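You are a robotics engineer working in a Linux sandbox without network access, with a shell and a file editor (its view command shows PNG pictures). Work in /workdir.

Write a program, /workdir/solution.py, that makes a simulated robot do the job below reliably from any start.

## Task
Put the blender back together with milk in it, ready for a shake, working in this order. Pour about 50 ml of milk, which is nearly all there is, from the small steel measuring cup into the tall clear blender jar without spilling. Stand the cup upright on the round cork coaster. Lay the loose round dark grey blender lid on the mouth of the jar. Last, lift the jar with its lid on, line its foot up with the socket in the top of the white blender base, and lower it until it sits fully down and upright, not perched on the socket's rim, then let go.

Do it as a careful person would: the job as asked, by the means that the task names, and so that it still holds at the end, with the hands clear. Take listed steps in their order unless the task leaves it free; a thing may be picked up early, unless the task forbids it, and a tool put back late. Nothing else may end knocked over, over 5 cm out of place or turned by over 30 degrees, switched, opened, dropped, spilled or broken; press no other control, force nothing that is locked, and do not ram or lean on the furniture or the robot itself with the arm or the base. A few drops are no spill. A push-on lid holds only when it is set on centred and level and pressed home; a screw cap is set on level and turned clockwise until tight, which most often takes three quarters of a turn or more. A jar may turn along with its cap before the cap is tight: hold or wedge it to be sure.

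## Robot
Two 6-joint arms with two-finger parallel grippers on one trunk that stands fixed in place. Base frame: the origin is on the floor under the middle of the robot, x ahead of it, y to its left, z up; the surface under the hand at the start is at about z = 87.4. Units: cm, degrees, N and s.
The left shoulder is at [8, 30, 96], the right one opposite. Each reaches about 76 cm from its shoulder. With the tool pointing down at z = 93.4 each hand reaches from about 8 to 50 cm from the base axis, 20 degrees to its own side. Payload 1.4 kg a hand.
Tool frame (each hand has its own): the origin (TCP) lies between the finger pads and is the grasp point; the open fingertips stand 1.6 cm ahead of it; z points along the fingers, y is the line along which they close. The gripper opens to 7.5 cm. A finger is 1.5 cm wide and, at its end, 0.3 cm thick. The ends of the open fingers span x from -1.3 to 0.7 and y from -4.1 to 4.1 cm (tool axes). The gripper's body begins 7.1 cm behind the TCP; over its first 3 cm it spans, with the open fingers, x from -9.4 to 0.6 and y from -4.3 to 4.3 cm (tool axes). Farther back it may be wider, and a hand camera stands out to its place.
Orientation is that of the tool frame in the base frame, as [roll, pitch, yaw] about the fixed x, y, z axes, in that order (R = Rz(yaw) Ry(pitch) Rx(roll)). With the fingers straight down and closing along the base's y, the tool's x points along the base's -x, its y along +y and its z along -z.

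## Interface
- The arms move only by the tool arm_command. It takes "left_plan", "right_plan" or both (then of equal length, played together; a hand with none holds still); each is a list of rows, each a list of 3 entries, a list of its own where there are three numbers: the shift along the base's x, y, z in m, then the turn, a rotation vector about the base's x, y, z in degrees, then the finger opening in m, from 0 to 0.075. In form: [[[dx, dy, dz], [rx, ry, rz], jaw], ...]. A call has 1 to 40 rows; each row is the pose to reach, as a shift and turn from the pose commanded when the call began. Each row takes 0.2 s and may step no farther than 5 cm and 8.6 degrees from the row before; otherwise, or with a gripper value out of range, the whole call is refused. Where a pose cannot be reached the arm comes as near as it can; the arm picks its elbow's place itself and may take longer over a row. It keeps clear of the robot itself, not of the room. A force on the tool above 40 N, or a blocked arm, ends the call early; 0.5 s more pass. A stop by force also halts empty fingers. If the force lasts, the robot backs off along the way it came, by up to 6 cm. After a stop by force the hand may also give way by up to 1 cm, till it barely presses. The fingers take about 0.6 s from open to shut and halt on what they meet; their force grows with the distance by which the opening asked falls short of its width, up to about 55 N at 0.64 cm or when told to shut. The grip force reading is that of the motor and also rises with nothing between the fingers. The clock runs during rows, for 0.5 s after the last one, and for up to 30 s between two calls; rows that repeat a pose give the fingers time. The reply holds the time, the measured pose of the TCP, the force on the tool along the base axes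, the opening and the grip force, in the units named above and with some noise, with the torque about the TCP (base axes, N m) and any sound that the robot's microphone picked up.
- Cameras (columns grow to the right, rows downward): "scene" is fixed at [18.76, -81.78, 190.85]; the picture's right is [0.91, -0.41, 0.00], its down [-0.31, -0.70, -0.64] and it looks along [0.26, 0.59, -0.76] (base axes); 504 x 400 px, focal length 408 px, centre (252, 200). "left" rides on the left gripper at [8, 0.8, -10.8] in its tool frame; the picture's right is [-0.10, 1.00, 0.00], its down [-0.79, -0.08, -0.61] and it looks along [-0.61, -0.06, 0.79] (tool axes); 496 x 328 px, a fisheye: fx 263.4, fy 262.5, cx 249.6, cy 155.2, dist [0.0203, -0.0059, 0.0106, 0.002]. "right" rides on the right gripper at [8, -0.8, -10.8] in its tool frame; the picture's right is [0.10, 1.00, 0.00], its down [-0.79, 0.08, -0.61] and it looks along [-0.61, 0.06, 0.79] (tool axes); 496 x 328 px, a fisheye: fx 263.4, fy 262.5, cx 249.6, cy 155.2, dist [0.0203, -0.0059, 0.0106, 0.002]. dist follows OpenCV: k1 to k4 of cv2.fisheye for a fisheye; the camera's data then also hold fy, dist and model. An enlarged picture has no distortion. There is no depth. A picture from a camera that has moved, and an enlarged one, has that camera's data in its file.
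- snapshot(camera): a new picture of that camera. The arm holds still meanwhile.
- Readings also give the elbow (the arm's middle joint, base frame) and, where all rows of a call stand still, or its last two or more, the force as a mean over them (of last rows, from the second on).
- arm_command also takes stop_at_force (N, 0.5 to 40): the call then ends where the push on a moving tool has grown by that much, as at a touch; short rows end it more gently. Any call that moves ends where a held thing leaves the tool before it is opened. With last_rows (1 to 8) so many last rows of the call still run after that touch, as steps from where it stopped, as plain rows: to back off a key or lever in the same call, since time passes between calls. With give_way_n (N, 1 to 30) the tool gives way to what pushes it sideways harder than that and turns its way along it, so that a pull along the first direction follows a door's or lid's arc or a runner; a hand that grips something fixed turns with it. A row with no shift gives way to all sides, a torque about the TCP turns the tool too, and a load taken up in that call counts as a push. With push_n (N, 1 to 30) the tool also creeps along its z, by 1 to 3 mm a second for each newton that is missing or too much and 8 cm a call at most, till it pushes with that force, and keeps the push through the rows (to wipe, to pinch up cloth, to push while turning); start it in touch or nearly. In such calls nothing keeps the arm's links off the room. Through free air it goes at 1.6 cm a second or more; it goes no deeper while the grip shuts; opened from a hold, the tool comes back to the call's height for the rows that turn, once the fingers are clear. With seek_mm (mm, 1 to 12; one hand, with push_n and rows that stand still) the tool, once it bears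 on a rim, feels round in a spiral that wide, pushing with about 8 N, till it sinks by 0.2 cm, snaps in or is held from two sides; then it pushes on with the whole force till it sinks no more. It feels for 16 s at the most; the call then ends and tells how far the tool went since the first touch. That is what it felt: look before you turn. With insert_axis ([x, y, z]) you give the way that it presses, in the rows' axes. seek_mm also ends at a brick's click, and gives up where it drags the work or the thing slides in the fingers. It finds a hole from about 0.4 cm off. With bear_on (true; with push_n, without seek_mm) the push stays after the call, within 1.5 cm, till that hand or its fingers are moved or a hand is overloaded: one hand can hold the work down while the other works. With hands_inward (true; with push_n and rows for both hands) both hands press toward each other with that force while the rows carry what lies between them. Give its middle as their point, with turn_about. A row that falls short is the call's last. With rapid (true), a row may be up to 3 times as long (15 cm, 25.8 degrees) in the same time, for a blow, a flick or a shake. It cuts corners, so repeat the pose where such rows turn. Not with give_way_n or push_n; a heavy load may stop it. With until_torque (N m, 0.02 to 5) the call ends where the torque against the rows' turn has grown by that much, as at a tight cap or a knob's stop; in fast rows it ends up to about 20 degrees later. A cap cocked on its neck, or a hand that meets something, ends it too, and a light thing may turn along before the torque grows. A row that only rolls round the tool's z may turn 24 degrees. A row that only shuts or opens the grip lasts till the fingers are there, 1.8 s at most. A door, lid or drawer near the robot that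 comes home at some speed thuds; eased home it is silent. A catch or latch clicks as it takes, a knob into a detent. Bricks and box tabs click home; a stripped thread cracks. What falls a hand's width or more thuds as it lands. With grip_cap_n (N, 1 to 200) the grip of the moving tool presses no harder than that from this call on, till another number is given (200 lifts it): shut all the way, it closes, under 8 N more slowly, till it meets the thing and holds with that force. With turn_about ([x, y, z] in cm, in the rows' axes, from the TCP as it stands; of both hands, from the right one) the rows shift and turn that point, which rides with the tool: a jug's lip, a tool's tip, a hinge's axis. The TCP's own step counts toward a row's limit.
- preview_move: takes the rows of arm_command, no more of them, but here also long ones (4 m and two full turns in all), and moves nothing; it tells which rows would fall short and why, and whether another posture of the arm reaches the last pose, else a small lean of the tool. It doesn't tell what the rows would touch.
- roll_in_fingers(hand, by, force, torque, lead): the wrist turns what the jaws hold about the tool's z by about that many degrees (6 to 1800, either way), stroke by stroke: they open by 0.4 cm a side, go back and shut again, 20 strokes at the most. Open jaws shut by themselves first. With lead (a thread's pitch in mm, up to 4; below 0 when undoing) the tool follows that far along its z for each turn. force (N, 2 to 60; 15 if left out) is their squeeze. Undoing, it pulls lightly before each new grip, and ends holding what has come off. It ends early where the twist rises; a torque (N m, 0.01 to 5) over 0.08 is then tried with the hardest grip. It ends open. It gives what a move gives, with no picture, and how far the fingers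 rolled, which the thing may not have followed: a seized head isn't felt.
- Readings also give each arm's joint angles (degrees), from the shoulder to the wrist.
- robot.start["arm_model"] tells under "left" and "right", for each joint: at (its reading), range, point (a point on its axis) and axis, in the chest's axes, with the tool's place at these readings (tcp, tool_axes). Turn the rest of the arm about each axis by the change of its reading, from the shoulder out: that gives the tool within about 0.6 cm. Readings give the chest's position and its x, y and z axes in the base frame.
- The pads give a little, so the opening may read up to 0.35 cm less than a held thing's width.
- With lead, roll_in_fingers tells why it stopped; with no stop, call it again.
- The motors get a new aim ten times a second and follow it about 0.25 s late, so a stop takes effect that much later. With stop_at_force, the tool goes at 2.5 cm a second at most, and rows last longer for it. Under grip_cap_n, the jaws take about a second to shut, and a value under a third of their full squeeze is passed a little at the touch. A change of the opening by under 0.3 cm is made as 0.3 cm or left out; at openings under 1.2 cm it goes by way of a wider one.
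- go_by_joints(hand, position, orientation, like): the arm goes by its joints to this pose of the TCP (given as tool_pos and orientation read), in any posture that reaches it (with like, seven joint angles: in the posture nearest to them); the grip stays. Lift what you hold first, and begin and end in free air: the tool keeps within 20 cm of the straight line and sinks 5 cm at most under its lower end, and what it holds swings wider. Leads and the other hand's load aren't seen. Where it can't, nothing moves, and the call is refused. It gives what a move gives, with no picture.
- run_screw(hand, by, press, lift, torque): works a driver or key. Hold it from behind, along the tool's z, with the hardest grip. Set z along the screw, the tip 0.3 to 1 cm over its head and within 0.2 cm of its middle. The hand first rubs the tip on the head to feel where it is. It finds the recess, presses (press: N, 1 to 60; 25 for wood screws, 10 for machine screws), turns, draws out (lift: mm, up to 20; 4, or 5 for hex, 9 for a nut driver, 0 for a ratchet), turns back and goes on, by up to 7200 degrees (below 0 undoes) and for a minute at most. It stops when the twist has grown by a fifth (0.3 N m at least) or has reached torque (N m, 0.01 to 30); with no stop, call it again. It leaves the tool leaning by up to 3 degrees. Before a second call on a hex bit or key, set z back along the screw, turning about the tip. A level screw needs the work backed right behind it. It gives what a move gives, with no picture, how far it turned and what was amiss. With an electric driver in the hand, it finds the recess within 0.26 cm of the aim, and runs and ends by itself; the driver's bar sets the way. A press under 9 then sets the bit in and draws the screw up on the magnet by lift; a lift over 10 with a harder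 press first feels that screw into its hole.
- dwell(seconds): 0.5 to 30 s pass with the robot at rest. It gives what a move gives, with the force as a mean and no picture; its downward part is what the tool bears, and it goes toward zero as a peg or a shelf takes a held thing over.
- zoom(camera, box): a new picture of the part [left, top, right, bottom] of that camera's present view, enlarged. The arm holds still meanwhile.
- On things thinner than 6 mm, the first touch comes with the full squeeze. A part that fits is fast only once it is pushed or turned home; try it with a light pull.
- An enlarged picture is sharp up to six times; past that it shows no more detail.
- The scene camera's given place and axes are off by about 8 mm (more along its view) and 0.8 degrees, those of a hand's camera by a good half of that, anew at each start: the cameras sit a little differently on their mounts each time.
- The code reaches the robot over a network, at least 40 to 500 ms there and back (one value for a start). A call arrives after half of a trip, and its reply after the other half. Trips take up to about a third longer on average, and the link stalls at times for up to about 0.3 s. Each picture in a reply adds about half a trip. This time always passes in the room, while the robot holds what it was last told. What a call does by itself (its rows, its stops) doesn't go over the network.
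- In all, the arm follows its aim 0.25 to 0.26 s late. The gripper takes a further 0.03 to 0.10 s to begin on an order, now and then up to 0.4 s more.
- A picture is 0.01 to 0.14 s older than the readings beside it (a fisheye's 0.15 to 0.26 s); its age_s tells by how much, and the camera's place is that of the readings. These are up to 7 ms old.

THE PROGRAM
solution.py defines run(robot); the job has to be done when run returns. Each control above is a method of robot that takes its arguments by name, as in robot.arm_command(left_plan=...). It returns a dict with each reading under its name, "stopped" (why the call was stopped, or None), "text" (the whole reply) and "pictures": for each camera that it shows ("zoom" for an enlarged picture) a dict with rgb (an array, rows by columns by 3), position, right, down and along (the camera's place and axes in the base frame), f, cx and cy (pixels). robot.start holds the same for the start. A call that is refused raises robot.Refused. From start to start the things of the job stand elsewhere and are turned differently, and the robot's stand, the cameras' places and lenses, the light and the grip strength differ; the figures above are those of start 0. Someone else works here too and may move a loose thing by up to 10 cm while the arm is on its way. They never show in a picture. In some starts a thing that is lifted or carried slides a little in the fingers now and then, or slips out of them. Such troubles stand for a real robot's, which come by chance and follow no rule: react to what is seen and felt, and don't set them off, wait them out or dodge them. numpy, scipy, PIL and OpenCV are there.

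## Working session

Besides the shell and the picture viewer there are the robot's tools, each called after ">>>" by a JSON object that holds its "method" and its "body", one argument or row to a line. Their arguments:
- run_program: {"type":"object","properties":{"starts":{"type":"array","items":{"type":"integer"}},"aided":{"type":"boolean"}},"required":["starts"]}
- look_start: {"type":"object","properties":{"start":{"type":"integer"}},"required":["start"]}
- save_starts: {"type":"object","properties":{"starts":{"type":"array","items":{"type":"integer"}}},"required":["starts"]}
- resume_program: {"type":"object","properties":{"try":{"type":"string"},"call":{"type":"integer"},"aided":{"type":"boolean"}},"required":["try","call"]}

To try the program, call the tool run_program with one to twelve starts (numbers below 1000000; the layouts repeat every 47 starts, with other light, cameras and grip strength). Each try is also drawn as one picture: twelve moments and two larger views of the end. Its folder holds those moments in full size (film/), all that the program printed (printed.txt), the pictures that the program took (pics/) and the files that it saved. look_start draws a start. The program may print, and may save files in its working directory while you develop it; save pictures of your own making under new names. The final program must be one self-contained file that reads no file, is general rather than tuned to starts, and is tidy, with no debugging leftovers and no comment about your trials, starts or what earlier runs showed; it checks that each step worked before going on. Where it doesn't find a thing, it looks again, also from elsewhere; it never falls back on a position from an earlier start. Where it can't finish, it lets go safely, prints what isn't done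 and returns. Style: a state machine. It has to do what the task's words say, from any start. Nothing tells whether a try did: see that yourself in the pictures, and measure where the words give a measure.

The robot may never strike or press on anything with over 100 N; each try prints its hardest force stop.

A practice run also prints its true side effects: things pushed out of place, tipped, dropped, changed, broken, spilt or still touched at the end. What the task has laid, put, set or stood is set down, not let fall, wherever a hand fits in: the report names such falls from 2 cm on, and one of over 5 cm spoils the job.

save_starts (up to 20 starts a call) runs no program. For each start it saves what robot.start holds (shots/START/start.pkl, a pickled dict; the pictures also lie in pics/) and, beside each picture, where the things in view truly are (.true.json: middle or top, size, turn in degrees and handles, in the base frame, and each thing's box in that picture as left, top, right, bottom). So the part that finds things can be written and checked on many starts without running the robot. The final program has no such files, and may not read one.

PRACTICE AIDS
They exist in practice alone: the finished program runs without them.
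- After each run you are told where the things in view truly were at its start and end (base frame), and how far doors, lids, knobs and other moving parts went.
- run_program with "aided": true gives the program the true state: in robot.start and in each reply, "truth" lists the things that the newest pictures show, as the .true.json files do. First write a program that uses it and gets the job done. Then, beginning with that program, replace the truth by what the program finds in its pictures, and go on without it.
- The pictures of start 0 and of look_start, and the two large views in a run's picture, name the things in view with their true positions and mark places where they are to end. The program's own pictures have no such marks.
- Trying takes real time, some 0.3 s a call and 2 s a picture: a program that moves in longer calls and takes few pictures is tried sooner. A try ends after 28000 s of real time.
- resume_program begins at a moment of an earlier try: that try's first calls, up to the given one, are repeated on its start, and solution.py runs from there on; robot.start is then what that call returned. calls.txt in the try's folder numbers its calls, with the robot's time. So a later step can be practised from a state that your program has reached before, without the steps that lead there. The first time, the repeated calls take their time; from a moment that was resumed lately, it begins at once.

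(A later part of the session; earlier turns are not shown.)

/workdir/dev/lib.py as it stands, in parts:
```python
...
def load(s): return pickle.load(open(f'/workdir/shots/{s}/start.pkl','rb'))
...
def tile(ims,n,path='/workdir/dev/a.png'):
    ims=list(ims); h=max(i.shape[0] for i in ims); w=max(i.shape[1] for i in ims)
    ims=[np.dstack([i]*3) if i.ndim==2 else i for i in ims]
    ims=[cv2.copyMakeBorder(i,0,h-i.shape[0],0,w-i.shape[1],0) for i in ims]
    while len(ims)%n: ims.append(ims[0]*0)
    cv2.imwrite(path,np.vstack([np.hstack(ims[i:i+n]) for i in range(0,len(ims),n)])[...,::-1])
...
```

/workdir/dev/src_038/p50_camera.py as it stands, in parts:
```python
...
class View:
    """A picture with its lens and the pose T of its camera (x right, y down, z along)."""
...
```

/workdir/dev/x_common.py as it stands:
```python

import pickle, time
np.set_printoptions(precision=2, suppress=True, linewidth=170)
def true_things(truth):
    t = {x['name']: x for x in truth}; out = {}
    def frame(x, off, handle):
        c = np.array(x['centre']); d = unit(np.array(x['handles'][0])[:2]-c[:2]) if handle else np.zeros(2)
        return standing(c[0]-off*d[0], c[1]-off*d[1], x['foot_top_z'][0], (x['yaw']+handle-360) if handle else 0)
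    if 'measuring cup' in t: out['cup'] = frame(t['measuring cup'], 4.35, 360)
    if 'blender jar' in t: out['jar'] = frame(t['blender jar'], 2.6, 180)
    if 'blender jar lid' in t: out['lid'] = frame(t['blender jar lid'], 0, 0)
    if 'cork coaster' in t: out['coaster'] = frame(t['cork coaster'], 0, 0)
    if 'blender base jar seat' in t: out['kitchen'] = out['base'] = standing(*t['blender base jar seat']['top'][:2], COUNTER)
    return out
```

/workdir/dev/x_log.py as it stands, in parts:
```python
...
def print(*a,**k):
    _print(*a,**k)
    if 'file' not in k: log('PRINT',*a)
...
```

```bash
cd /workdir && for s in 0 1 5 12 17 23 24 38; do echo S$s; grep -A9 "== lay_lid" runs/038_start$s/log.txt | grep -E "held|lowered|askew|refine" | cut -c1-190; done
```

```text
S0
 314 #236 refine jar True (44.75,-7.10,91.40 h134.9 t0.0) d [-0.    0.08  0.  ] [0.5] TRUE [42.6, -5.6, 102.4] y-46.0 t0 z91.4 L33
 314 #238 held lid (44.65,-7.41,115.67 h29.2 t0.9) d [-0.09 -0.06  0.13] [ 0.5 -0.3 -0.4] [0.36 0.3 ] w 3.85 TRUE [44.2, -7.9, 117.9] y-151.0 t0 z115.8 L34
 318 #242 held lid (44.62,-7.07,114.58 h29.4 t0.3) d [-0.05  0.02  0.  ] [-0.   0.  -0.5] [0.35 0.32] w 3.85 TRUE [44.3, -7.4, 116.8] y-150.0 t1 z114.5 L35
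 325 #245 lowered [ 0.02  0.04 -0.12]
 329 #249 refine jar True (44.67,-7.19,91.40 h134.3 t0.0) d [-0.08 -0.09  0.  ] [0.55] TRUE [42.6, -5.6, 102.4] y-46.0 t0 z91.4 L36
 329 #251 see_askew lid True (44.81,-6.94,112.57 h-0.0 t0.7) d [ 0.04  0.13 -0.23] [0.53 0.28] TRUE [44.4, -7.4, 114.9] y-150.0 t0 z112.8 L37
 332 #253 refine closed jar True (44.70,-7.22,91.40 h134.2 t0.0) d [ 0.02 -0.03  0.  ] [0.7] TRUE [42.6, -5.6, 102.4] y-46.0 t0 z91.4 L38
 332 #254 refine base True (76.98,-25.85,91.40 h0.0 t0.0) d [-0.    0.01  0.  ] [0.63] TRUE [76.5, -26.5, 104.9] y-80.0 tNone z0 L39
S1
 340 #242 refine jar True (49.31,-18.72,91.40 h-105.1 t0.0) d [0.03 0.04 0.  ] [0.43] TRUE [48.0, -21.3, 102.4] y76.0 t0 z91.4 L34
 340 #244 held lid (49.08,-18.87,115.61 h89.1 t1.8) d [0.05 0.07 0.19] [ 1.2 -1.6 -0.8] [0.26 0.34] w 3.86 TRUE [48.3, -19.0, 117.8] y-90.0 t1 z115.5 L35
 345 #248 held lid (49.39,-18.67,114.56 h90.7 t0.1) d [-0.06  0.03  0.01] [0.1 0.1 0.7] [0.27 0.35] w 3.86 TRUE [48.7, -18.8, 116.7] y-89.0 t1 z114.5 L36
 354 #254 lowered [ 0.04  0.08 -0.06]
 358 #258 refine jar True (49.33,-18.72,91.40 h-104.7 t0.0) d [0.02 0.01 0.  ] [0.49] TRUE [48.0, -21.3, 102.4] y76.0 t0 z91.4 L37
 358 #260 see_askew lid True (49.30,-18.73,112.68 h-0.0 t0.1) d [-0.05 -0.08 -0.12] [0.61 0.27] TRUE [48.7, -18.7, 114.9] y-90.0 t0 z112.8 L38
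 361 #262 refine closed jar True (49.29,-18.78,91.40 h-104.6 t0.0) d [-0.04 -0.07  0.  ] [0.64] TRUE [48.0, -21.3, 102.4] y76.0 t0 z91.4 L39
 361 #263 refine base True (77.01,-31.54,91.40 h0.0 t0.0) d [ 0.02 -0.02  0.  ] [0.71] TRUE [76.5, -31.5, 104.9] y-80.0 tNone z0 L40
S5
 405 #275 refine jar True (45.27,-8.19,91.40 h-91.4 t0.0) d [ 0.06 -0.03  0.  ] [0.39] TRUE [44.6, -11.1, 102.4] y88.0 t0 z91.4 L41
 405 #277 held lid (44.88,-8.06,115.16 h103.9 t0.4) d [-0.11 -0.    0.07] [ 0.7 -0.3 -0.3] [0.28 0.34] w 3.84 TRUE [44.3, -8.4, 117.3] y-78.0 t0 z115.1 L42
 409 #280 held lid (45.24,-8.27,114.65 h103.1 t0.2) d [-0.01  0.    0.  ] [ 0.  -0.  -0.2] [0.28 0.35] w 3.84 TRUE [44.7, -8.6, 116.7] y-78.0 t0 z114.6 L43
 420 #287 lowered [ 0.25 -0.04  0.58]
 424 #291 refine jar True (45.21,-8.09,91.40 h-91.5 t0.0) d [-0.06  0.1   0.  ] [0.36] TRUE [44.6, -11.1, 102.4] y88.0 t0 z91.4 L44
 424 #293 see_askew lid True (45.60,-8.27,113.09 h0.0 t3.4) d [ 0.08 -0.04  0.29] [0.35 0.38] TRUE [44.9, -8.6, 115.2] y-78.0 t4 z112.4 L45
 461 #324 refine jar True (45.27,-8.19,91.40 h-91.5 t0.0) d [ 0.09 -0.1   0.  ] [0.4] TRUE [44.6, -11.1, 102.4] y88.0 t0 z91.4 L50
 461 #326 held lid (45.37,-8.13,114.81 h-2.2 t1.4) d [ 0.04 -0.04 -0.02] [ 0.4  0.5 -0.8] [0.29 0.3 ] w 3.84 TRUE [44.9, -8.5, 116.9] y-79.0 t2 z114.5 L51
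 471 #331 lowered [ 0.05 -0.    0.05]
 476 #335 refine jar True (45.27,-8.19,91.40 h-91.5 t0.0) d [ 0. -0.  0.] [0.44] TRUE [44.6, -11.1, 102.4] y88.0 t0 z91.4 L52
 476 #337 see_askew lid True (45.26,-8.02,112.74 h-0.0 t0.7) d [-0.06  0.17 -0.06] [0.33 0.36] TRUE [44.7, -8.5, 114.9] y-78.0 t0 z112.8 L53
 479 #339 refine closed jar True (45.22,-8.19,91.40 h-91.2 t0.0) d [-0.06  0.    0.  ] [0.48] TRUE [44.6, -11.1, 102.4] y88.0 t0 z91.4 L54
 479 #340 refine base True (77.12,-25.86,91.40 h0.0 t0.0) d [ 0. -0.  0.] [0.62] TRUE [76.5, -26.5, 104.9] y-80.0 tNone z0 L55
S12
 467 #284 STOPPED arm_command stopped in row 9 (right hand): the held thing left the tool; the commanded pose is now the measured one
 467 #284 PRINT lay_lid: stopped in row 9 (right hand): the held thing left the tool; the commanded pose is now the measured one
 473 #291 refine lid False (50.91,-39.08,91.40 h0.0 t0.0) d [0. 0. 0.] [0.03] TRUE [48.4, -42.2, 93.5] y-170.0 t0 z91.4 L43
 517 #324 refine jar True (46.32,-12.15,91.40 h122.4 t0.0) d [-0.02 -0.    0.  ] [0.46] TRUE [42.9, -10.6, 102.4] y-58.0 t0 z91.4 L50
 517 #326 held lid (46.80,-12.01,115.65 h108.0 t0.7) d [ 0.39  0.23 -0.24] [-0.7  0.2  1.5] [0.52 0.26] w 3.85 TRUE [44.8, -12.9, 117.6] y-64.0 t1 z115.4 L51
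 523 #330 held lid (46.32,-12.18,114.41 h107.8 t0.9) d [-0.01 -0.04 -0.12] [-0.5  0.6  0.5] [0.5  0.25] w 3.85 TRUE [44.3, -12.8, 116.5] y-64.0 t0 z114.4 L52
 534 #336 lowered [ 0.06 -0.01  0.08]
 539 #340 refine jar True (46.35,-12.15,91.40 h122.5 t0.0) d [ 0.03 -0.    0.  ] [0.56] TRUE [42.9, -10.6, 102.4] y-58.0 t0 z91.4 L53
 539 #342 see_askew lid True (46.31,-12.08,112.82 h0.0 t0.4) d [-0.08  0.08  0.02] [0.68 0.15] TRUE [44.3, -12.8, 114.9] y-65.0 t0 z112.8 L54
 543 #344 refine closed jar True (46.34,-12.16,91.40 h121.5 t0.0) d [-0.02 -0.    0.  ] [0.71] TRUE [42.9, -10.6, 102.4] y-58.0 t0 z91.4 L55
 543 #345 refine base True (78.78,-25.66,91.40 h0.0 t0.0) d [-0.  0.  0.] [0.54] TRUE [76.5, -26.5, 104.9] y-80.0 tNone z0 L56
S17
 452 #297 refine jar True (44.40,6.27,91.40 h-165.4 t0.0) d [0.03 0.12 0.  ] [0.44] TRUE [41.6, 5.4, 102.4] y13.0 t0 z91.4 L42
 452 #299 held lid (44.48,6.25,115.10 h13.9 t0.4) d [ 0.13 -0.   -0.02] [ 0.3 -0.4 -0.4] [0.52 0.24] w 3.87 TRUE [44.1, 5.9, 117.5] y-119.0 t0 z115.3 L43
 464 #306 lowered [ 0.07  0.08 -0.26]
 469 #310 refine jar True (44.39,6.20,91.40 h-165.5 t0.0) d [-0.01 -0.07  0.  ] [0.51] TRUE [41.6, 5.4, 102.4] y13.0 t0 z91.4 L44
 469 #312 see_askew lid True (44.53,6.43,112.50 h-0.0 t0.2) d [ 0.05  0.08 -0.3 ] [0.62 0.36] TRUE [44.1, 6.1, 114.9] y-118.0 t0 z112.8 L45
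 473 #314 refine closed jar True (44.39,6.13,91.40 h-165.9 t0.0) d [-0.   -0.06  0.  ] [0.59] TRUE [41.6, 5.4, 102.4] y13.0 t0 z91.4 L46
 473 #315 refine base True (76.64,-16.15,91.40 h0.0 t0.0) d [ 0.01 -0.02  0.  ] [0.68] TRUE [76.5, -16.5, 104.9] y-80.0 tNone z0 L47
S23
 391 #285 refine jar True (45.40,12.13,91.40 h-90.3 t0.0) d [-0.02  0.    0.  ] [0.5] TRUE [44.4, 9.2, 102.4] y89.0 t0 z91.4 L38
 391 #287 held lid (45.40,12.20,115.83 h45.7 t4.4) d [-0.09  0.07  0.16] [3.3 3.8 0.9] [0.31 0.28] w 3.84 TRUE [44.6, 11.8, 118.2] y-136.0 t3 z115.7 L39
 396 #291 held lid (45.46,12.16,114.71 h44.8 t1.2) d [0.08 0.02 0.13] [-0.5 -1.2  0.2] [0.35 0.3 ] w 3.84 TRUE [44.5, 11.9, 116.8] y-138.0 t2 z114.5 L40
 405 #297 lowered [ 0.02 -0.11 -0.04]
 410 #301 refine jar True (45.44,12.16,91.40 h-90.0 t0.0) d [0.04 0.03 0.  ] [0.57] TRUE [44.5, 9.3, 102.4] y89.0 t0 z91.4 L41
 410 #303 see_askew lid True (45.40,12.09,112.71 h-0.0 t0.7) d [-0.01  0.07 -0.09] [0.52 0.3 ] TRUE [44.5, 11.9, 114.9] y-138.0 t0 z112.8 L42
 413 #305 refine closed jar True (45.46,12.18,91.40 h-89.9 t0.0) d [0.02 0.02 0.  ] [0.68] TRUE [44.5, 9.3, 102.4] y89.0 t0 z91.4 L43
 413 #306 refine base True (77.65,-15.98,91.40 h0.0 t0.0) d [0. 0. 0.] [0.64] TRUE [76.5, -16.5, 104.9] y-80.0 tNone z0 L44
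S24
 380 #321 refine jar True (44.71,-33.03,91.40 h-106.3 t0.0) d [0.04 0.04 0.  ] [0.45] TRUE [43.5, -36.2, 102.4] y73.0 t0 z91.4 L70
 380 #323 held lid (44.23,-33.19,114.79 h-15.4 t4.3) d [-0.29 -0.14 -0.45] [0.5 3.9 0.7] [0.43 0.25] w 3.85 TRUE [43.8, -33.9, 117.1] y164.0 t4 z114.4 L71
 384 #326 held lid (44.76,-33.07,114.71 h-15.4 t0.4) d [-0.05 -0.05  0.06] [-0.5 -0.2  0.6] [0.42 0.27] w 3.85 TRUE [44.3, -33.7, 117.0] y163.0 t0 z114.8 L72
 390 #329 lowered [ 0.02 -0.04 -0.22]
 394 #333 refine jar True (44.44,-33.40,91.40 h-105.0 t0.0) d [-0.27 -0.36  0.  ] [0.5] TRUE [43.5, -36.2, 102.4] y73.0 t0 z91.4 L73
 394 #335 see_askew lid True (44.74,-33.06,112.50 h0.0 t0.2) d [ 0.01  0.01 -0.3 ] [0.39 0.31] TRUE [44.3, -33.7, 114.9] y162.0 t0 z112.8 L74
 397 #337 refine closed jar True (44.70,-33.13,91.40 h-106.3 t0.0) d [0.26 0.27 0.  ] [0.5] TRUE [43.5, -36.2, 102.4] y73.0 t0 z91.4 L75
 397 #338 refine base True (76.86,-30.48,91.40 h0.0 t0.0) d [0.   0.01 0.  ] [0.62] TRUE [76.5, -31.5, 104.9] y-80.0 tNone z0 L76
S38
 543 #364 refine jar True (47.77,17.26,91.40 h135.4 t0.0) d [-0.06  0.06  0.  ] [0.38] TRUE [46.5, 18.9, 102.4] y-45.0 t0 z91.4 L68
 543 #366 held lid (47.71,17.10,115.52 h30.3 t1.7) d [ 0.04 -0.2  -0.1 ] [-1.3  0.8  0. ] [0.5  0.29] w 3.84 TRUE [48.2, 16.9, 117.9] y-121.0 t2 z115.5 L69
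 552 #373 held lid (47.81,17.15,114.56 h30.5 t0.2) d [-0.02 -0.    0.01] [ 0.1 -0.1  0.3] [0.5  0.29] w 3.84 TRUE [48.3, 16.9, 116.8] y-121.0 t1 z114.6 L70
 562 #378 lowered [ 0.03 -0.11  0.32]
 567 #382 refine jar True (47.79,17.27,91.40 h135.4 t0.0) d [0.02 0.02 0.  ] [0.49] TRUE [46.5, 18.9, 102.4] y-45.0 t0 z91.4 L71
 567 #384 see_askew lid True (47.69,17.03,112.82 h-0.0 t3.4) d [-0.11 -0.12  0.02] [0.51 0.27] TRUE [48.2, 16.8, 115.2] y-122.0 t4 z112.6 L72
 591 #405 refine jar True (47.79,17.28,91.40 h135.5 t0.0) d [-0.  0.  0.] [0.38] TRUE [46.5, 18.9, 102.4] y-45.0 t0 z91.4 L76
 591 #407 held lid (47.86,17.37,115.23 h0.4 t0.7) d [ 0.02  0.08 -0.  ] [-0.1  0.  -0.2] [0.5  0.28] w 3.85 TRUE [48.3, 17.1, 117.6] y-120.0 t1 z115.3 L77
 599 #413 held lid (47.77,17.28,114.71 h-0.1 t0.2) d [-0.05 -0.05 -0.01] [ 0.3  0.1 -0.6] [0.52 0.3 ] w 3.84 TRUE [48.2, 16.9, 117.1] y-120.0 t0 z115.0 L78
 611 #420 lowered [-0.03  0.01 -0.25]
 616 #424 refine jar True (47.84,17.17,91.40 h135.0 t0.0) d [ 0.05 -0.1   0.  ] [0.46] TRUE [46.5, 18.9, 102.4] y-45.0 t0 z91.4 L79
 616 #426 see_askew lid True (47.82,17.32,112.51 h-0.0 t0.3) d [ 0.07  0.03 -0.29] [0.54 0.26] TRUE [48.3, 17.1, 114.9] y-119.0 t0 z112.8 L80
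 620 #428 refine closed jar True (47.74,17.21,91.40 h135.1 t0.0) d [-0.1   0.04  0.  ] [0.64] TRUE [46.5, 18.9, 102.4] y-45.0 t0 z91.4 L81
 620 #429 refine base True (76.08,-15.95,91.40 h0.0 t0.0) d [0.01 0.01 0.  ] [0.6] TRUE [76.5, -16.5, 104.9] y-80.0 tNone z0 L82
```

```bash
cd /workdir && for s in 0 1 5 12 17 23 24; do echo S$s; grep -E "plan (closed )?jar|held (closed )?jar|PRINT" runs/038_start$s/log.txt | sed 's/TRUE.*//' | cut -c1-150; done
```

```text
S0
 229 #168 PRINT About 50 of 67 ml are in the jar.
 231 #170 plan jar 5.2 right b99/l89/z13 (44.63,-7.98,91.40 h135.0 t0.0)
 256 #189 held jar (47.61,-8.54,92.77 h65.0 t2.7) d [-0.1  -0.43  0.03] [-1.5  0.4  1.2] [0.36 0.15] w 1.54 
 265 #196 held jar (43.26,-8.74,93.70 h133.6 t3.6) d [-1.03 -0.62 -0.14] [-1.9  2.6 -1.5] [0.32 0.19] w 1.54 
 279 #207 plan jar 0.1 right b72/l92/z11 None
 332 #254 plan closed jar 0.1 right b72/l92/z11 None
 350 #270 held closed jar (44.37,-7.63,93.24 h133.9 t1.9) d [-0.3  -0.3  -0.07] [-0.8  0.4 -1. ] [0.61 0.15] w 1.54 
 372 #294 held closed jar (76.96,-25.26,109.92 h135.3 t1.7) d [-0.12  0.41 -0.54] [ 1.3  1.1 -0.1] [0.63 0.18] w 1.54 
 379 #301 held closed jar (78.20,-25.64,109.89 h136.0 t7.9) d [ 0.31  0.27 -0.03] [-0.1 -0.7  1.2] [0.67 0.26] w 1.54 
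 388 #310 held closed jar (77.06,-25.43,104.55 h135.1 t0.7) d [-0.08  0.26 -0.22] [0.2 0.8 0.2] [0.64 0.23] w 1.54 
 411 #322 PRINT The blender is ready.
S1
 253 #174 PRINT About 47 of 67 ml are in the jar.
 255 #176 plan jar 11.6 right b-105/l82/z11 (48.58,-18.36,91.40 h-105.0 t0.0)
 280 #195 held jar (52.44,-16.58,92.97 h1.7 t4.4) d [-0.04 -1.53 -0.18] [-4.2  0.3  1.7] [0.33 0.16] w 1.72 
 293 #202 held jar (49.32,-19.09,94.13 h-107.2 t2.7) d [ 1.06 -0.6   0.12] [-1.7 -1.9 -1.7] [0.31 0.17] w 1.72 
 308 #214 plan jar 1.1 right b-59/l100/z14 None
 361 #263 plan closed jar 0.7 right b-59/l100/z14 None
 381 #278 held closed jar (49.10,-18.92,93.47 h-104.6 t0.7) d [-0.34 -0.16 -0.06] [0.  0.5 0.2] [0.49 0.21] w 1.57 
 401 #300 held closed jar (76.97,-32.16,109.61 h-151.0 t1.7) d [ 0.14 -0.32 -0.85] [-0.9  1.  -0.4] [0.59 0.29] w 1.57 
 410 #308 held closed jar (78.04,-31.50,109.37 h-150.0 t6.7) d [ 0.05 -0.21 -0.11] [-0.1  0.2 -0.3] [0.64 0.29] w 1.57 
 421 #318 held closed jar (77.47,-31.35,104.71 h-149.7 t1.6) d [-0.03  0.13 -0.25] [0.1 0.  0.4] [0.59 0.3 ] w 1.57 
 444 #330 PRINT The blender is ready.
S5
 311 #205 PRINT About 49 of 68 ml are in the jar.
 314 #207 plan jar 6.2 right b-99/l89/z13 (44.81,-7.87,91.40 h-90.0 t0.0)
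 342 #226 held jar (44.93,-9.89,93.06 h-23.5 t1.5) d [ 0.37  0.32 -0.01] [ 1.6 -1.1 -0. ] [0.33 0.25] w 1.61 
 350 #231 held jar (44.21,-8.11,93.86 h-88.4 t1.7) d [-0.47 -0.08  0.02] [-0.   1.5  1.7] [0.25 0.24] w 1.61 
 368 #244 plan jar 1.3 right b-59/l100/z14 None
 424 #293 PRINT lay_lid: the lid does not lie flat on the jar
 479 #340 plan closed jar 1.3 right b-59/l100/z14 None
 502 #358 held closed jar (45.10,-8.60,93.30 h-92.4 t1.2) d [-0.24 -0.39 -0.23] [-0.5  0.4 -0.5] [0.64 0.19] w 1.61 
 525 #380 held closed jar (77.73,-25.80,109.60 h-148.7 t1.2) d [ 0.67 -0.22 -0.7 ] [-1.2  0.6  1.1] [0.66 0.26] w 1.61 
 536 #388 held closed jar (78.06,-26.29,109.52 h-150.2 t7.3) d [-0.08 -0.49 -0.15] [-0.5 -0.1 -0.5] [0.62 0.34] w 1.61 
 546 #397 held closed jar (77.27,-25.51,104.48 h-150.2 t1.6) d [ 0.    0.22 -0.25] [ 0.5  0.9 -0.2] [0.58 0.34] w 1.61 
 571 #409 PRINT The blender is ready.
S12
 256 #158 PRINT pour: there is no free way for the cup
 358 #216 PRINT About 48 of 66 ml are in the jar.
 370 #221 plan jar 4.7 right b72/l92/z13 (46.44,-12.64,91.40 h120.0 t0.0)
 395 #239 held jar (48.93,-10.71,92.39 h177.5 t3.6) d [-0.05 -0.41 -0.63] [-0.1  1.5 -2.4] [0.36 0.1 ] w 1.56 
 404 #244 held jar (46.65,-13.07,95.02 h119.5 t2.5) d [ 0.21 -0.27  1.06] [-2.2 -0.9 -0.3] [0.25 0.26] w 1.56 
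 409 #247 held jar (46.51,-12.66,93.92 h120.4 t0.5) d [ 0.21 -0.12  0.1 ] [-0.5 -0.5  0.7] [0.22 0.29] w 1.56 
 430 #261 plan jar 0.4 right b58/l93/z11 None
 467 #284 PRINT lay_lid: stopped in row 9 (right hand): the held thing left the tool; the commanded pose is now the measured one
 478 #295 plan jar 0.4 right b58/l93/z11 None
 543 #345 plan closed jar 0.4 right b58/l93/z11 None
 574 #368 held closed jar (46.42,-12.83,93.28 h122.7 t1.5) d [ 0.16 -0.19  0.03] [-0.7 -0.4  0.5] [0.5  0.13] w 1.56 
 602 #392 held closed jar (78.16,-25.40,109.30 h150.0 t4.5) d [-0.61  0.18 -0.99] [ 0.2  4.6 -0.2] [0.53 0.27] w 1.54 
 611 #398 held closed jar (79.45,-25.46,109.68 h149.5 t7.3) d [-0.13  0.1  -0.16] [ 0.2 -0.4 -0.5] [0.53 0.33] w 1.54 
 627 #411 held closed jar (79.26,-25.85,104.76 h149.7 t1.7) d [0.26 0.19 0.07] [ 0.1 -0.6  0.2] [0.45 0.29] w 1.56 
 653 #423 PRINT The blender is ready.
S17
 286 #173 PRINT About 51 of 61 ml are in the jar.
 289 #175 plan jar 5.0 left b-86/l90/z13 (44.33,6.65,91.40 h-165.0 t0.0)
 313 #192 held jar (50.30,1.28,92.49 h-97.6 t1.0) d [-0.18  0.06  0.05] [ 0.4 -0.4  1.5] [0.19 0.25] w 1.53 
 324 #202 held jar (43.76,7.25,93.53 h-164.1 t2.3) d [-0.23  0.33 -0.05] [1.2 0.9 0.7] [0.21 0.29] w 1.53 
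 343 #215 plan jar 0.7 right b58/l93/z11 None
 473 #315 plan closed jar 0.5 right b58/l93/z11 None
 502 #336 held closed jar (43.74,5.61,92.44 h-164.8 t2.5) d [-0.35 -0.43 -0.24] [-0.7  0.5 -0.7] [0.45 0.11] w 1.62 
 529 #360 held closed jar (76.89,-15.73,109.93 h149.9 t1.1) d [ 0.42  0.32 -0.31] [ 0.4  0.  -0.3] [0.53 0.16] w 1.62 
 536 #365 held closed jar (77.57,-15.83,109.47 h148.8 t7.2) d [0.11 0.04 0.06] [ 0.1 -0.4 -1. ] [0.56 0.31] w 1.62 
 548 #375 held closed jar (76.65,-16.17,104.63 h149.8 t0.7) d [-0.01 -0.17 -0.17] [-0.2  0.4 -0.5] [0.44 0.3 ] w 1.62 
 573 #387 PRINT The blender is ready.
S23
 247 #174 PRINT About 50 of 65 ml are in the jar.
 254 #179 plan jar 6.7 right b-99/l89/z13 (45.20,12.10,91.40 h-90.0 t0.0)
 276 #196 held jar (47.27,5.34,93.05 h11.1 t2.3) d [-0.31  0.67  0.15] [ 1.3  1.5 -0.7] [0.42 0.16] w 1.56 
 286 #201 held jar (44.31,12.19,93.84 h-88.2 t2.2) d [-1.   -0.23 -0.38] [-1.4  1.5  1.8] [0.39 0.18] w 1.56 
 301 #212 plan jar 0.6 right b-59/l100/z14 None
 413 #306 plan closed jar 0.6 right b-59/l100/z14 None
 441 #326 held closed jar (45.19,11.52,92.04 h-90.3 t3.3) d [-0.12 -0.26 -0.47] [-1.5  0.2 -0.1] [0.51 0.12] w 1.59 
 462 #349 held closed jar (77.66,-16.29,110.07 h-134.7 t1.1) d [0.06 0.15 0.06] [0.9 0.1 0.9] [0.57 0.27] w 1.59 
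 470 #356 held closed jar (78.42,-15.63,109.92 h-133.2 t7.4) d [-0.07  0.26  0.01] [-0.3 -0.3  1.6] [0.6  0.34] w 1.59 
 479 #365 held closed jar (77.96,-15.82,104.80 h-135.2 t1.8) d [ 0.1  -0.09 -0.09] [ 0.1 -0.  -0.1] [0.5  0.34] w 1.59 
 502 #377 PRINT The blender is ready.
S24
 208 #150 PRINT stand_cup: the coaster has moved
 218 #163 PRINT stand_cup: the coaster has moved
 289 #245 PRINT About 47 of 61 ml are in the jar.
 291 #247 plan jar 11.3 right b-105/l82/z11 (44.45,-32.61,91.40 h-105.0 t0.0)
 317 #268 held jar (52.32,-14.68,93.41 h1.8 t1.2) d [-0.09 -0.35  0.03] [-0.7 -0.   0.1] [0.33 0.19] w 1.7 
 329 #277 held jar (45.45,-32.39,91.77 h-110.8 t1.1) d [ 0.81  0.02 -2.69] [ 0.4  0.1 -6. ] [0.27 0.24] w 1.63 
 334 #281 held jar (44.71,-32.73,93.76 h-105.3 t1.5) d [ 0.28 -0.15 -0.12] [-1.  -1.1 -0.3] [0.31 0.3 ] w 1.63 
 347 #292 plan jar 0.7 right b-72/l92/z11 None
 397 #338 plan closed jar 0.7 right b-72/l92/z11 None
 418 #353 held closed jar (44.36,-33.22,93.11 h-106.4 t1.4) d [-0.19 -0.14 -0.11] [-0.3  0.6  0.4] [0.65 0.16] w 1.55 
 440 #376 held closed jar (76.67,-30.16,109.56 h-149.6 t1.5) d [-0.23  0.01 -0.65] [ 0.   1.3 -0. ] [0.65 0.35] w 1.55 
 448 #384 held closed jar (77.85,-30.53,110.02 h-150.0 t7.4) d [ 0.01  0.1  -0.02] [ 0.1 -0.  -0.3] [0.66 0.4 ] w 1.55 
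 460 #398 held closed jar (77.17,-30.32,104.63 h-150.1 t1.6) d [ 0.1   0.04 -0.34] [ 0.1  0.2 -0.1] [0.61 0.34] w 1.55 
 484 #410 PRINT The blender is ready.
```

```bash
cd /workdir/dev && export OMP_NUM_THREADS=1 && ls ../shots | wc -l && grep -E "coaster" ../runs/038_start24/log.txt | cut -c1-170 | head -50; cat > c1.py <<'E'
from lib import *
ims=[]
for s in sorted(int(x) for x in os.listdir('/workdir/shots') if x.isdigit()):
    st=load(s); v=View(st['pictures']['scene']); t=json.load(open(f'/workdir/shots/{s}/pics/000_scene.true.json'))['things']
    x=[a for a in t if a['name']=='cork coaster']
    if not x: continue
    b=x[0]['box']; u,w=int((b[0]+b[2])/2),int((b[1]+b[3])/2)
    ims.append(cv2.resize(v.rgb[w-25:w+25,u-25:u+25],None,fx=2,fy=2))
tile(ims,12)
E
python c1.py
```

```text
60
  12 #27 fit coaster (47.21,17.68,91.40 h0.0 t0.0) d [ 0.01 -0.03] sure 2.25 [0.94] TRUE [45.4, 15.2, 91.6] y-130.0 t0 z91.4 L4
 132 #85 refine coaster True (45.42,15.79,91.40 h0.0 t0.0) d [0.02 0.03 0.  ] [0.95] TRUE [45.4, 15.2, 91.6] y-130.0 t0 z91.4 L9
 202 #139 refine coaster False (45.42,15.79,91.40 h0.0 t0.0) d [0. 0. 0.] [0.] TRUE [45.4, 15.2, 91.6] y-130.0 t0 z91.4 L19
 202 #140 refine coaster False (45.42,15.79,91.40 h0.0 t0.0) d [0. 0. 0.] [0.] TRUE [45.4, 15.2, 91.6] y-130.0 t0 z91.4 L20
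 202 #141 fit coaster (38.23,23.00,91.40 h0.0 t0.0) d [-7.19  7.21] sure 0.84 [0.35] TRUE [45.4, 15.2, 91.6] y-130.0 t0 z91.4 L21
 202 #142 fit coaster (38.17,22.95,91.40 h0.0 t0.0) d [-0.06 -0.05] sure 0.91 [0.38] TRUE [45.4, 15.2, 91.6] y-130.0 t0 z91.4 L22
 202 #146 fit coaster (60.59,6.34,91.40 h0.0 t0.0) d [-0.    0.08] sure 1.57 [0.66] TRUE [45.4, 15.2, 91.6] y-130.0 t0 z91.4 L23
 208 #149 missing? coaster [-0.05  0.76] TRUE [45.4, 15.2, 91.6] y-130.0 t0 z91.4 L24
 208 #150 missing? coaster [-0.02  0.76] TRUE [45.4, 15.2, 91.6] y-130.0 t0 z91.4 L25
 208 #150 PRINT stand_cup: the coaster has moved
 208 #151 missing? coaster [-0.05  0.76] TRUE [45.4, 15.2, 91.6] y-130.0 t0 z91.4 L26
 208 #152 missing? coaster [-0.01  0.76] TRUE [45.4, 15.2, 91.6] y-130.0 t0 z91.4 L27
 208 #153 refine coaster False (60.59,6.34,91.40 h0.0 t0.0) d [0. 0. 0.] [-0.02] TRUE [45.4, 15.2, 91.6] y-130.0 t0 z91.4 L28
 208 #154 fit coaster (64.09,12.89,91.40 h0.0 t0.0) d [3.5  6.55] sure 1.35 [0.57] TRUE [45.4, 15.2, 91.6] y-130.0 t0 z91.4 L29
 208 #155 fit coaster (64.13,12.92,91.40 h0.0 t0.0) d [0.05 0.03] sure 1.52 [0.64] TRUE [45.4, 15.2, 91.6] y-130.0 t0 z91.4 L30
 211 #157 refine coaster True (64.11,12.92,91.40 h0.0 t0.0) d [-0.02 -0.01  0.  ] [0.64] TRUE [45.4, 15.2, 91.6] y-130.0 t0 z91.4 L31
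 218 #162 missing? coaster [0.05 0.88] TRUE [45.4, 15.2, 91.6] y-130.0 t0 z91.4 L32
 218 #163 missing? coaster [0.04 0.88] TRUE [45.4, 15.2, 91.6] y-130.0 t0 z91.4 L33
 218 #163 PRINT stand_cup: the coaster has moved
 218 #164 missing? coaster [0.05 0.88] TRUE [45.4, 15.2, 91.6] y-130.0 t0 z91.4 L34
 218 #165 missing? coaster [0.04 0.88] TRUE [45.4, 15.2, 91.6] y-130.0 t0 z91.4 L35
 218 #166 refine coaster False (64.11,12.92,91.40 h0.0 t0.0) d [0. 0. 0.] [0.04] TRUE [45.4, 15.2, 91.6] y-130.0 t0 z91.4 L36
 218 #167 fit coaster (59.16,1.27,91.40 h0.0 t0.0) d [ -4.95 -11.65] sure 0.70 [0.29] TRUE [45.4, 15.2, 91.6] y-130.0 t0 z91.4 L37
 218 #168 refine coaster False (64.11,12.92,91.40 h0.0 t0.0) d [0. 0. 0.] [0.04] TRUE [45.4, 15.2, 91.6] y-130.0 t0 z91.4 L38
 218 #169 fit coaster (59.16,1.27,91.40 h0.0 t0.0) d [ -4.96 -11.65] sure 0.72 [0.3] TRUE [45.4, 15.2, 91.6] y-130.0 t0 z91.4 L39
 218 #170 fit coaster (59.13,1.26,91.40 h0.0 t0.0) d [-0.03 -0.01] sure 0.95 [0.4] TRUE [45.4, 15.2, 91.6] y-130.0 t0 z91.4 L40
 218 #174 fit coaster (51.59,10.88,91.40 h0.0 t0.0) d [-0.15  0.04] sure 0.72 [0.3] TRUE [45.4, 15.2, 91.6] y-130.0 t0 z91.4 L41
 218 #175 fit coaster (49.18,7.88,91.40 h0.0 t0.0) d [-0.37  0.05] sure 0.70 [0.29] TRUE [45.4, 15.2, 91.6] y-130.0 t0 z91.4 L42
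 218 #176 fit coaster (53.12,15.79,91.40 h0.0 t0.0) d [0.14 0.32] sure 0.64 [0.27] TRUE [45.4, 15.2, 91.6] y-130.0 t0 z91.4 L43
 227 #181 fit coaster (45.30,15.83,91.40 h0.0 t0.0) d [-2.7   0.83] sure 2.24 [0.   0.94] TRUE [45.4, 15.2, 91.6] y-130.0 t0 z91.4 L44
 227 #184 fit coaster (45.38,15.79,91.40 h0.0 t0.0) d [ 0.08 -0.05] sure 2.23 [0.   0.94] TRUE [45.4, 15.2, 91.6] y-130.0 t0 z91.4 L45
 235 #188 refine coaster False (45.38,15.79,91.40 h0.0 t0.0) d [0. 0. 0.] [0.] TRUE [45.4, 15.2, 91.6] y-130.0 t0 z91.4 L46
 235 #189 refine coaster False (45.38,15.79,91.40 h0.0 t0.0) d [0. 0. 0.] [0.] TRUE [45.4, 15.2, 91.6] y-130.0 t0 z91.4 L47
 235 #190 fit coaster (49.48,7.59,91.40 h0.0 t0.0) d [ 4.1 -8.2] sure 0.84 [0.35] TRUE [45.4, 15.2, 91.6] y-130.0 t0 z91.4 L48
 235 #191 fit coaster (49.05,7.84,91.40 h0.0 t0.0) d [-0.43  0.26] sure 0.71 [0.3] TRUE [45.4, 15.2, 91.6] y-130.0 t0 z91.4 L49
 235 #195 fit coaster (51.67,10.86,91.40 h0.0 t0.0) d [-0.04  0.15] sure 0.77 [0.32] TRUE [45.4, 15.2, 91.6] y-130.0 t0 z91.4 L50
 235 #196 fit coaster (49.00,7.77,91.40 h0.0 t0.0) d [-0.55 -0.04] sure 0.74 [0.31] TRUE [45.4, 15.2, 91.6] y-130.0 t0 z91.4 L51
 235 #197 fit coaster (53.12,15.79,91.40 h0.0 t0.0) d [0.08 0.28] sure 0.70 [0.3] TRUE [45.4, 15.2, 91.6] y-130.0 t0 z91.4 L52
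 243 #202 fit coaster (45.31,15.87,91.40 h0.0 t0.0) d [-0.07  0.08] sure 2.26 [0.   0.95] TRUE [45.4, 15.2, 91.6] y-130.0 t0 z91.4 L53
 243 #205 fit coaster (45.38,15.84,91.40 h0.0 t0.0) d [ 0.06 -0.03] sure 2.25 [0.   0.94] TRUE [45.4, 15.2, 91.6] y-130.0 t0 z91.4 L54
 274 #234 refine coaster True (45.49,15.69,91.40 h0.0 t0.0) d [ 0.12 -0.15  0.  ] [0.9] TRUE [45.6, 15.5, 91.6] y-131.0 t0 z91.4 L58
 484 #409 refine coaster True (45.41,15.72,91.40 h0.0 t0.0) d [-0.08  0.03  0.  ] [0.83] TRUE [45.6, 15.5, 91.6] y-131.0 t0 z91.4 L83
```

View /workdir/dev/a.png

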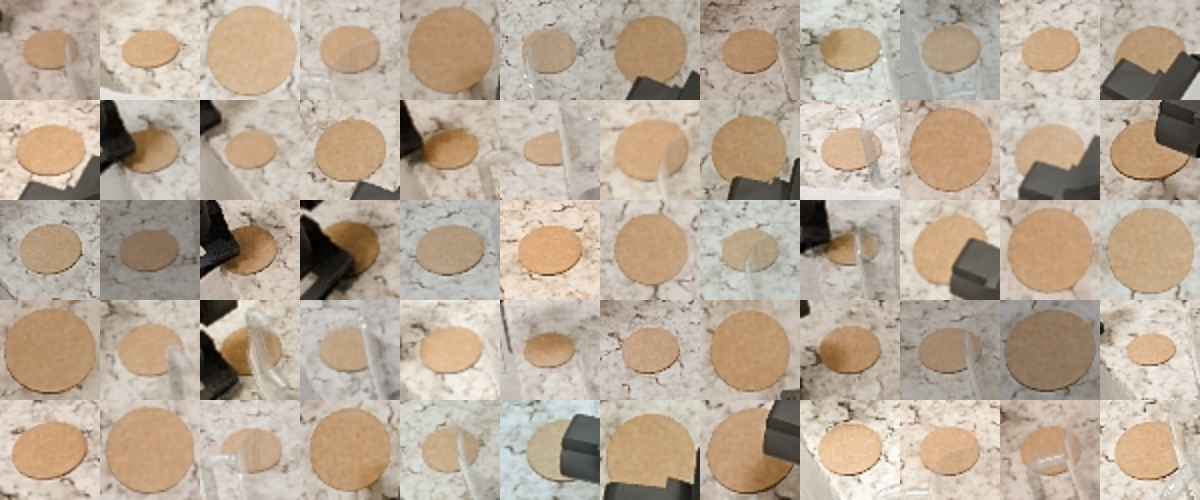

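```bash
cd /workdir && cat runs/03[0-8]*/log.txt | grep -E "(fit|refine) coaster" | python3 -c "
import sys,re,numpy as np
t=[];f=[]
for l in sys.stdin:
    m=re.search(r'\(([-\d.]+),([-\d.]+),.*?\[([ \d.\-]+)\] TRUE \[([-\d.]+), ([-\d.]+)',l)
    if not m: continue
    sc=re.findall(r'\[([ \d.\-]+)\] TRUE',l)[0]; s=max(map(float,sc.split()))
    d=np.hypot(float(m[1])-float(m[4]),float(m[2])-float(m[5]))
    (t if d<3.2 else f).append(s)
print(sorted(t)[:30]); print(len(t)); print(sorted(f)[-14:])"; cat src/p50_camera.py | sed -n 1,60p; grep -n "PARKED" src/p20_arm.py
```

```text
[0.0, 0.0, 0.0, 0.0, 0.13, 0.29, 0.3, 0.47, 0.61, 0.63, 0.64, 0.65, 0.65, 0.65, 0.66, 0.67, 0.68, 0.7, 0.7, 0.72, 0.73, 0.75, 0.75, 0.75, 0.77, 0.78, 0.78, 0.78, 0.8, 0.8]
75
[0.82, 0.82, 0.82, 0.82, 0.82, 0.82, 0.82, 0.82, 0.82, 0.83, 0.83, 0.84, 0.84, 0.84]
# ---------------------------------------------------------------- pictures


class View:
    """A picture with its lens and the pose T of its camera (x right, y down, z along)."""

    def __init__(self, picture, T=None):
        self.rgb = np.ascontiguousarray(picture["rgb"])
        self.grey = cv2.cvtColor(self.rgb, cv2.COLOR_RGB2GRAY).astype(np.float32)
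        u, _, vt = np.linalg.svd(np.array([picture["right"], picture["down"], picture["along"]]).T)
        self.given = pose(u @ vt, picture["position"])
        self.T = self.given if T is None else T
        self.focal = np.array([picture["f"], picture.get("fy", picture["f"])])
        self.centre = np.array([picture["cx"], picture["cy"]]) - 0.5
        self.fisheye = np.array(picture["dist"]) if picture.get("model") == "fisheye" else None
        self.size = np.array(self.grey.shape[::-1])

    @property
    def eye(self):
        return self.T[:3, 3]

    def _stretch(self, angle):
        return 1 + np.polyval(np.r_[self.fisheye[::-1], 0], angle * angle)

    def project(self, X, T=None):
        T = self.T if T is None else T
        d = (X - T[:3, 3]) @ T[:3, :3]
        if self.fisheye is None:
            return d[..., :2] / np.maximum(d[..., 2:], 1e-3) * self.focal + self.centre
        r = np.hypot(d[..., 0], d[..., 1]) + 1e-9
        angle = np.minimum(np.arctan2(r, d[..., 2]), 1.6)
        return d[..., :2] * (angle * self._stretch(angle) / r)[..., None] * self.focal + self.centre

    def ground(self, X, T):
        """Where points seen on the counter lie if the camera stands at T instead."""
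        d = (X - self.eye) @ self.T[:3, :3] @ T[:3, :3].T
        return T[:3, 3] + d * (COUNTER - T[2, 3]) / d[..., 2:]

    def inside(self, uv, border=2):
        return ((uv > border) & (uv < self.size - 1 - border)).all(-1)


def hidden(eye, X, balls, margin=0.3):
    """Which of the points X (n, 3) lie behind one of the balls, seen from the eye."""
    far = np.linalg.norm(X - eye, axis=-1, keepdims=True)
    c = balls[:, :3] - eye
    depth = (X - eye) / far @ c.T
    aside = (c * c).sum(-1) - depth ** 2
    return ((depth > 0.5) & (depth < far) & (aside < (balls[:, 3] + margin) ** 2)).any(-1)


class CounterMap:
    """The counter's grain seen from above by the scene camera; hand pictures are located on it."""

    CELL = 0.125
    CORNER = np.array([28.0, -80.0])
    GRID = np.dstack(np.meshgrid(np.arange(28, 84, CELL), np.arange(-80, 52, CELL), COUNTER))

    def __init__(self, views):
        grey, self.known = np.zeros(self.GRID.shape[:2], np.float32), np.zeros(self.GRID.shape[:2], bool)
9:PARKED = np.array([-60.0, -35, 125, 68, 90, 0])
```

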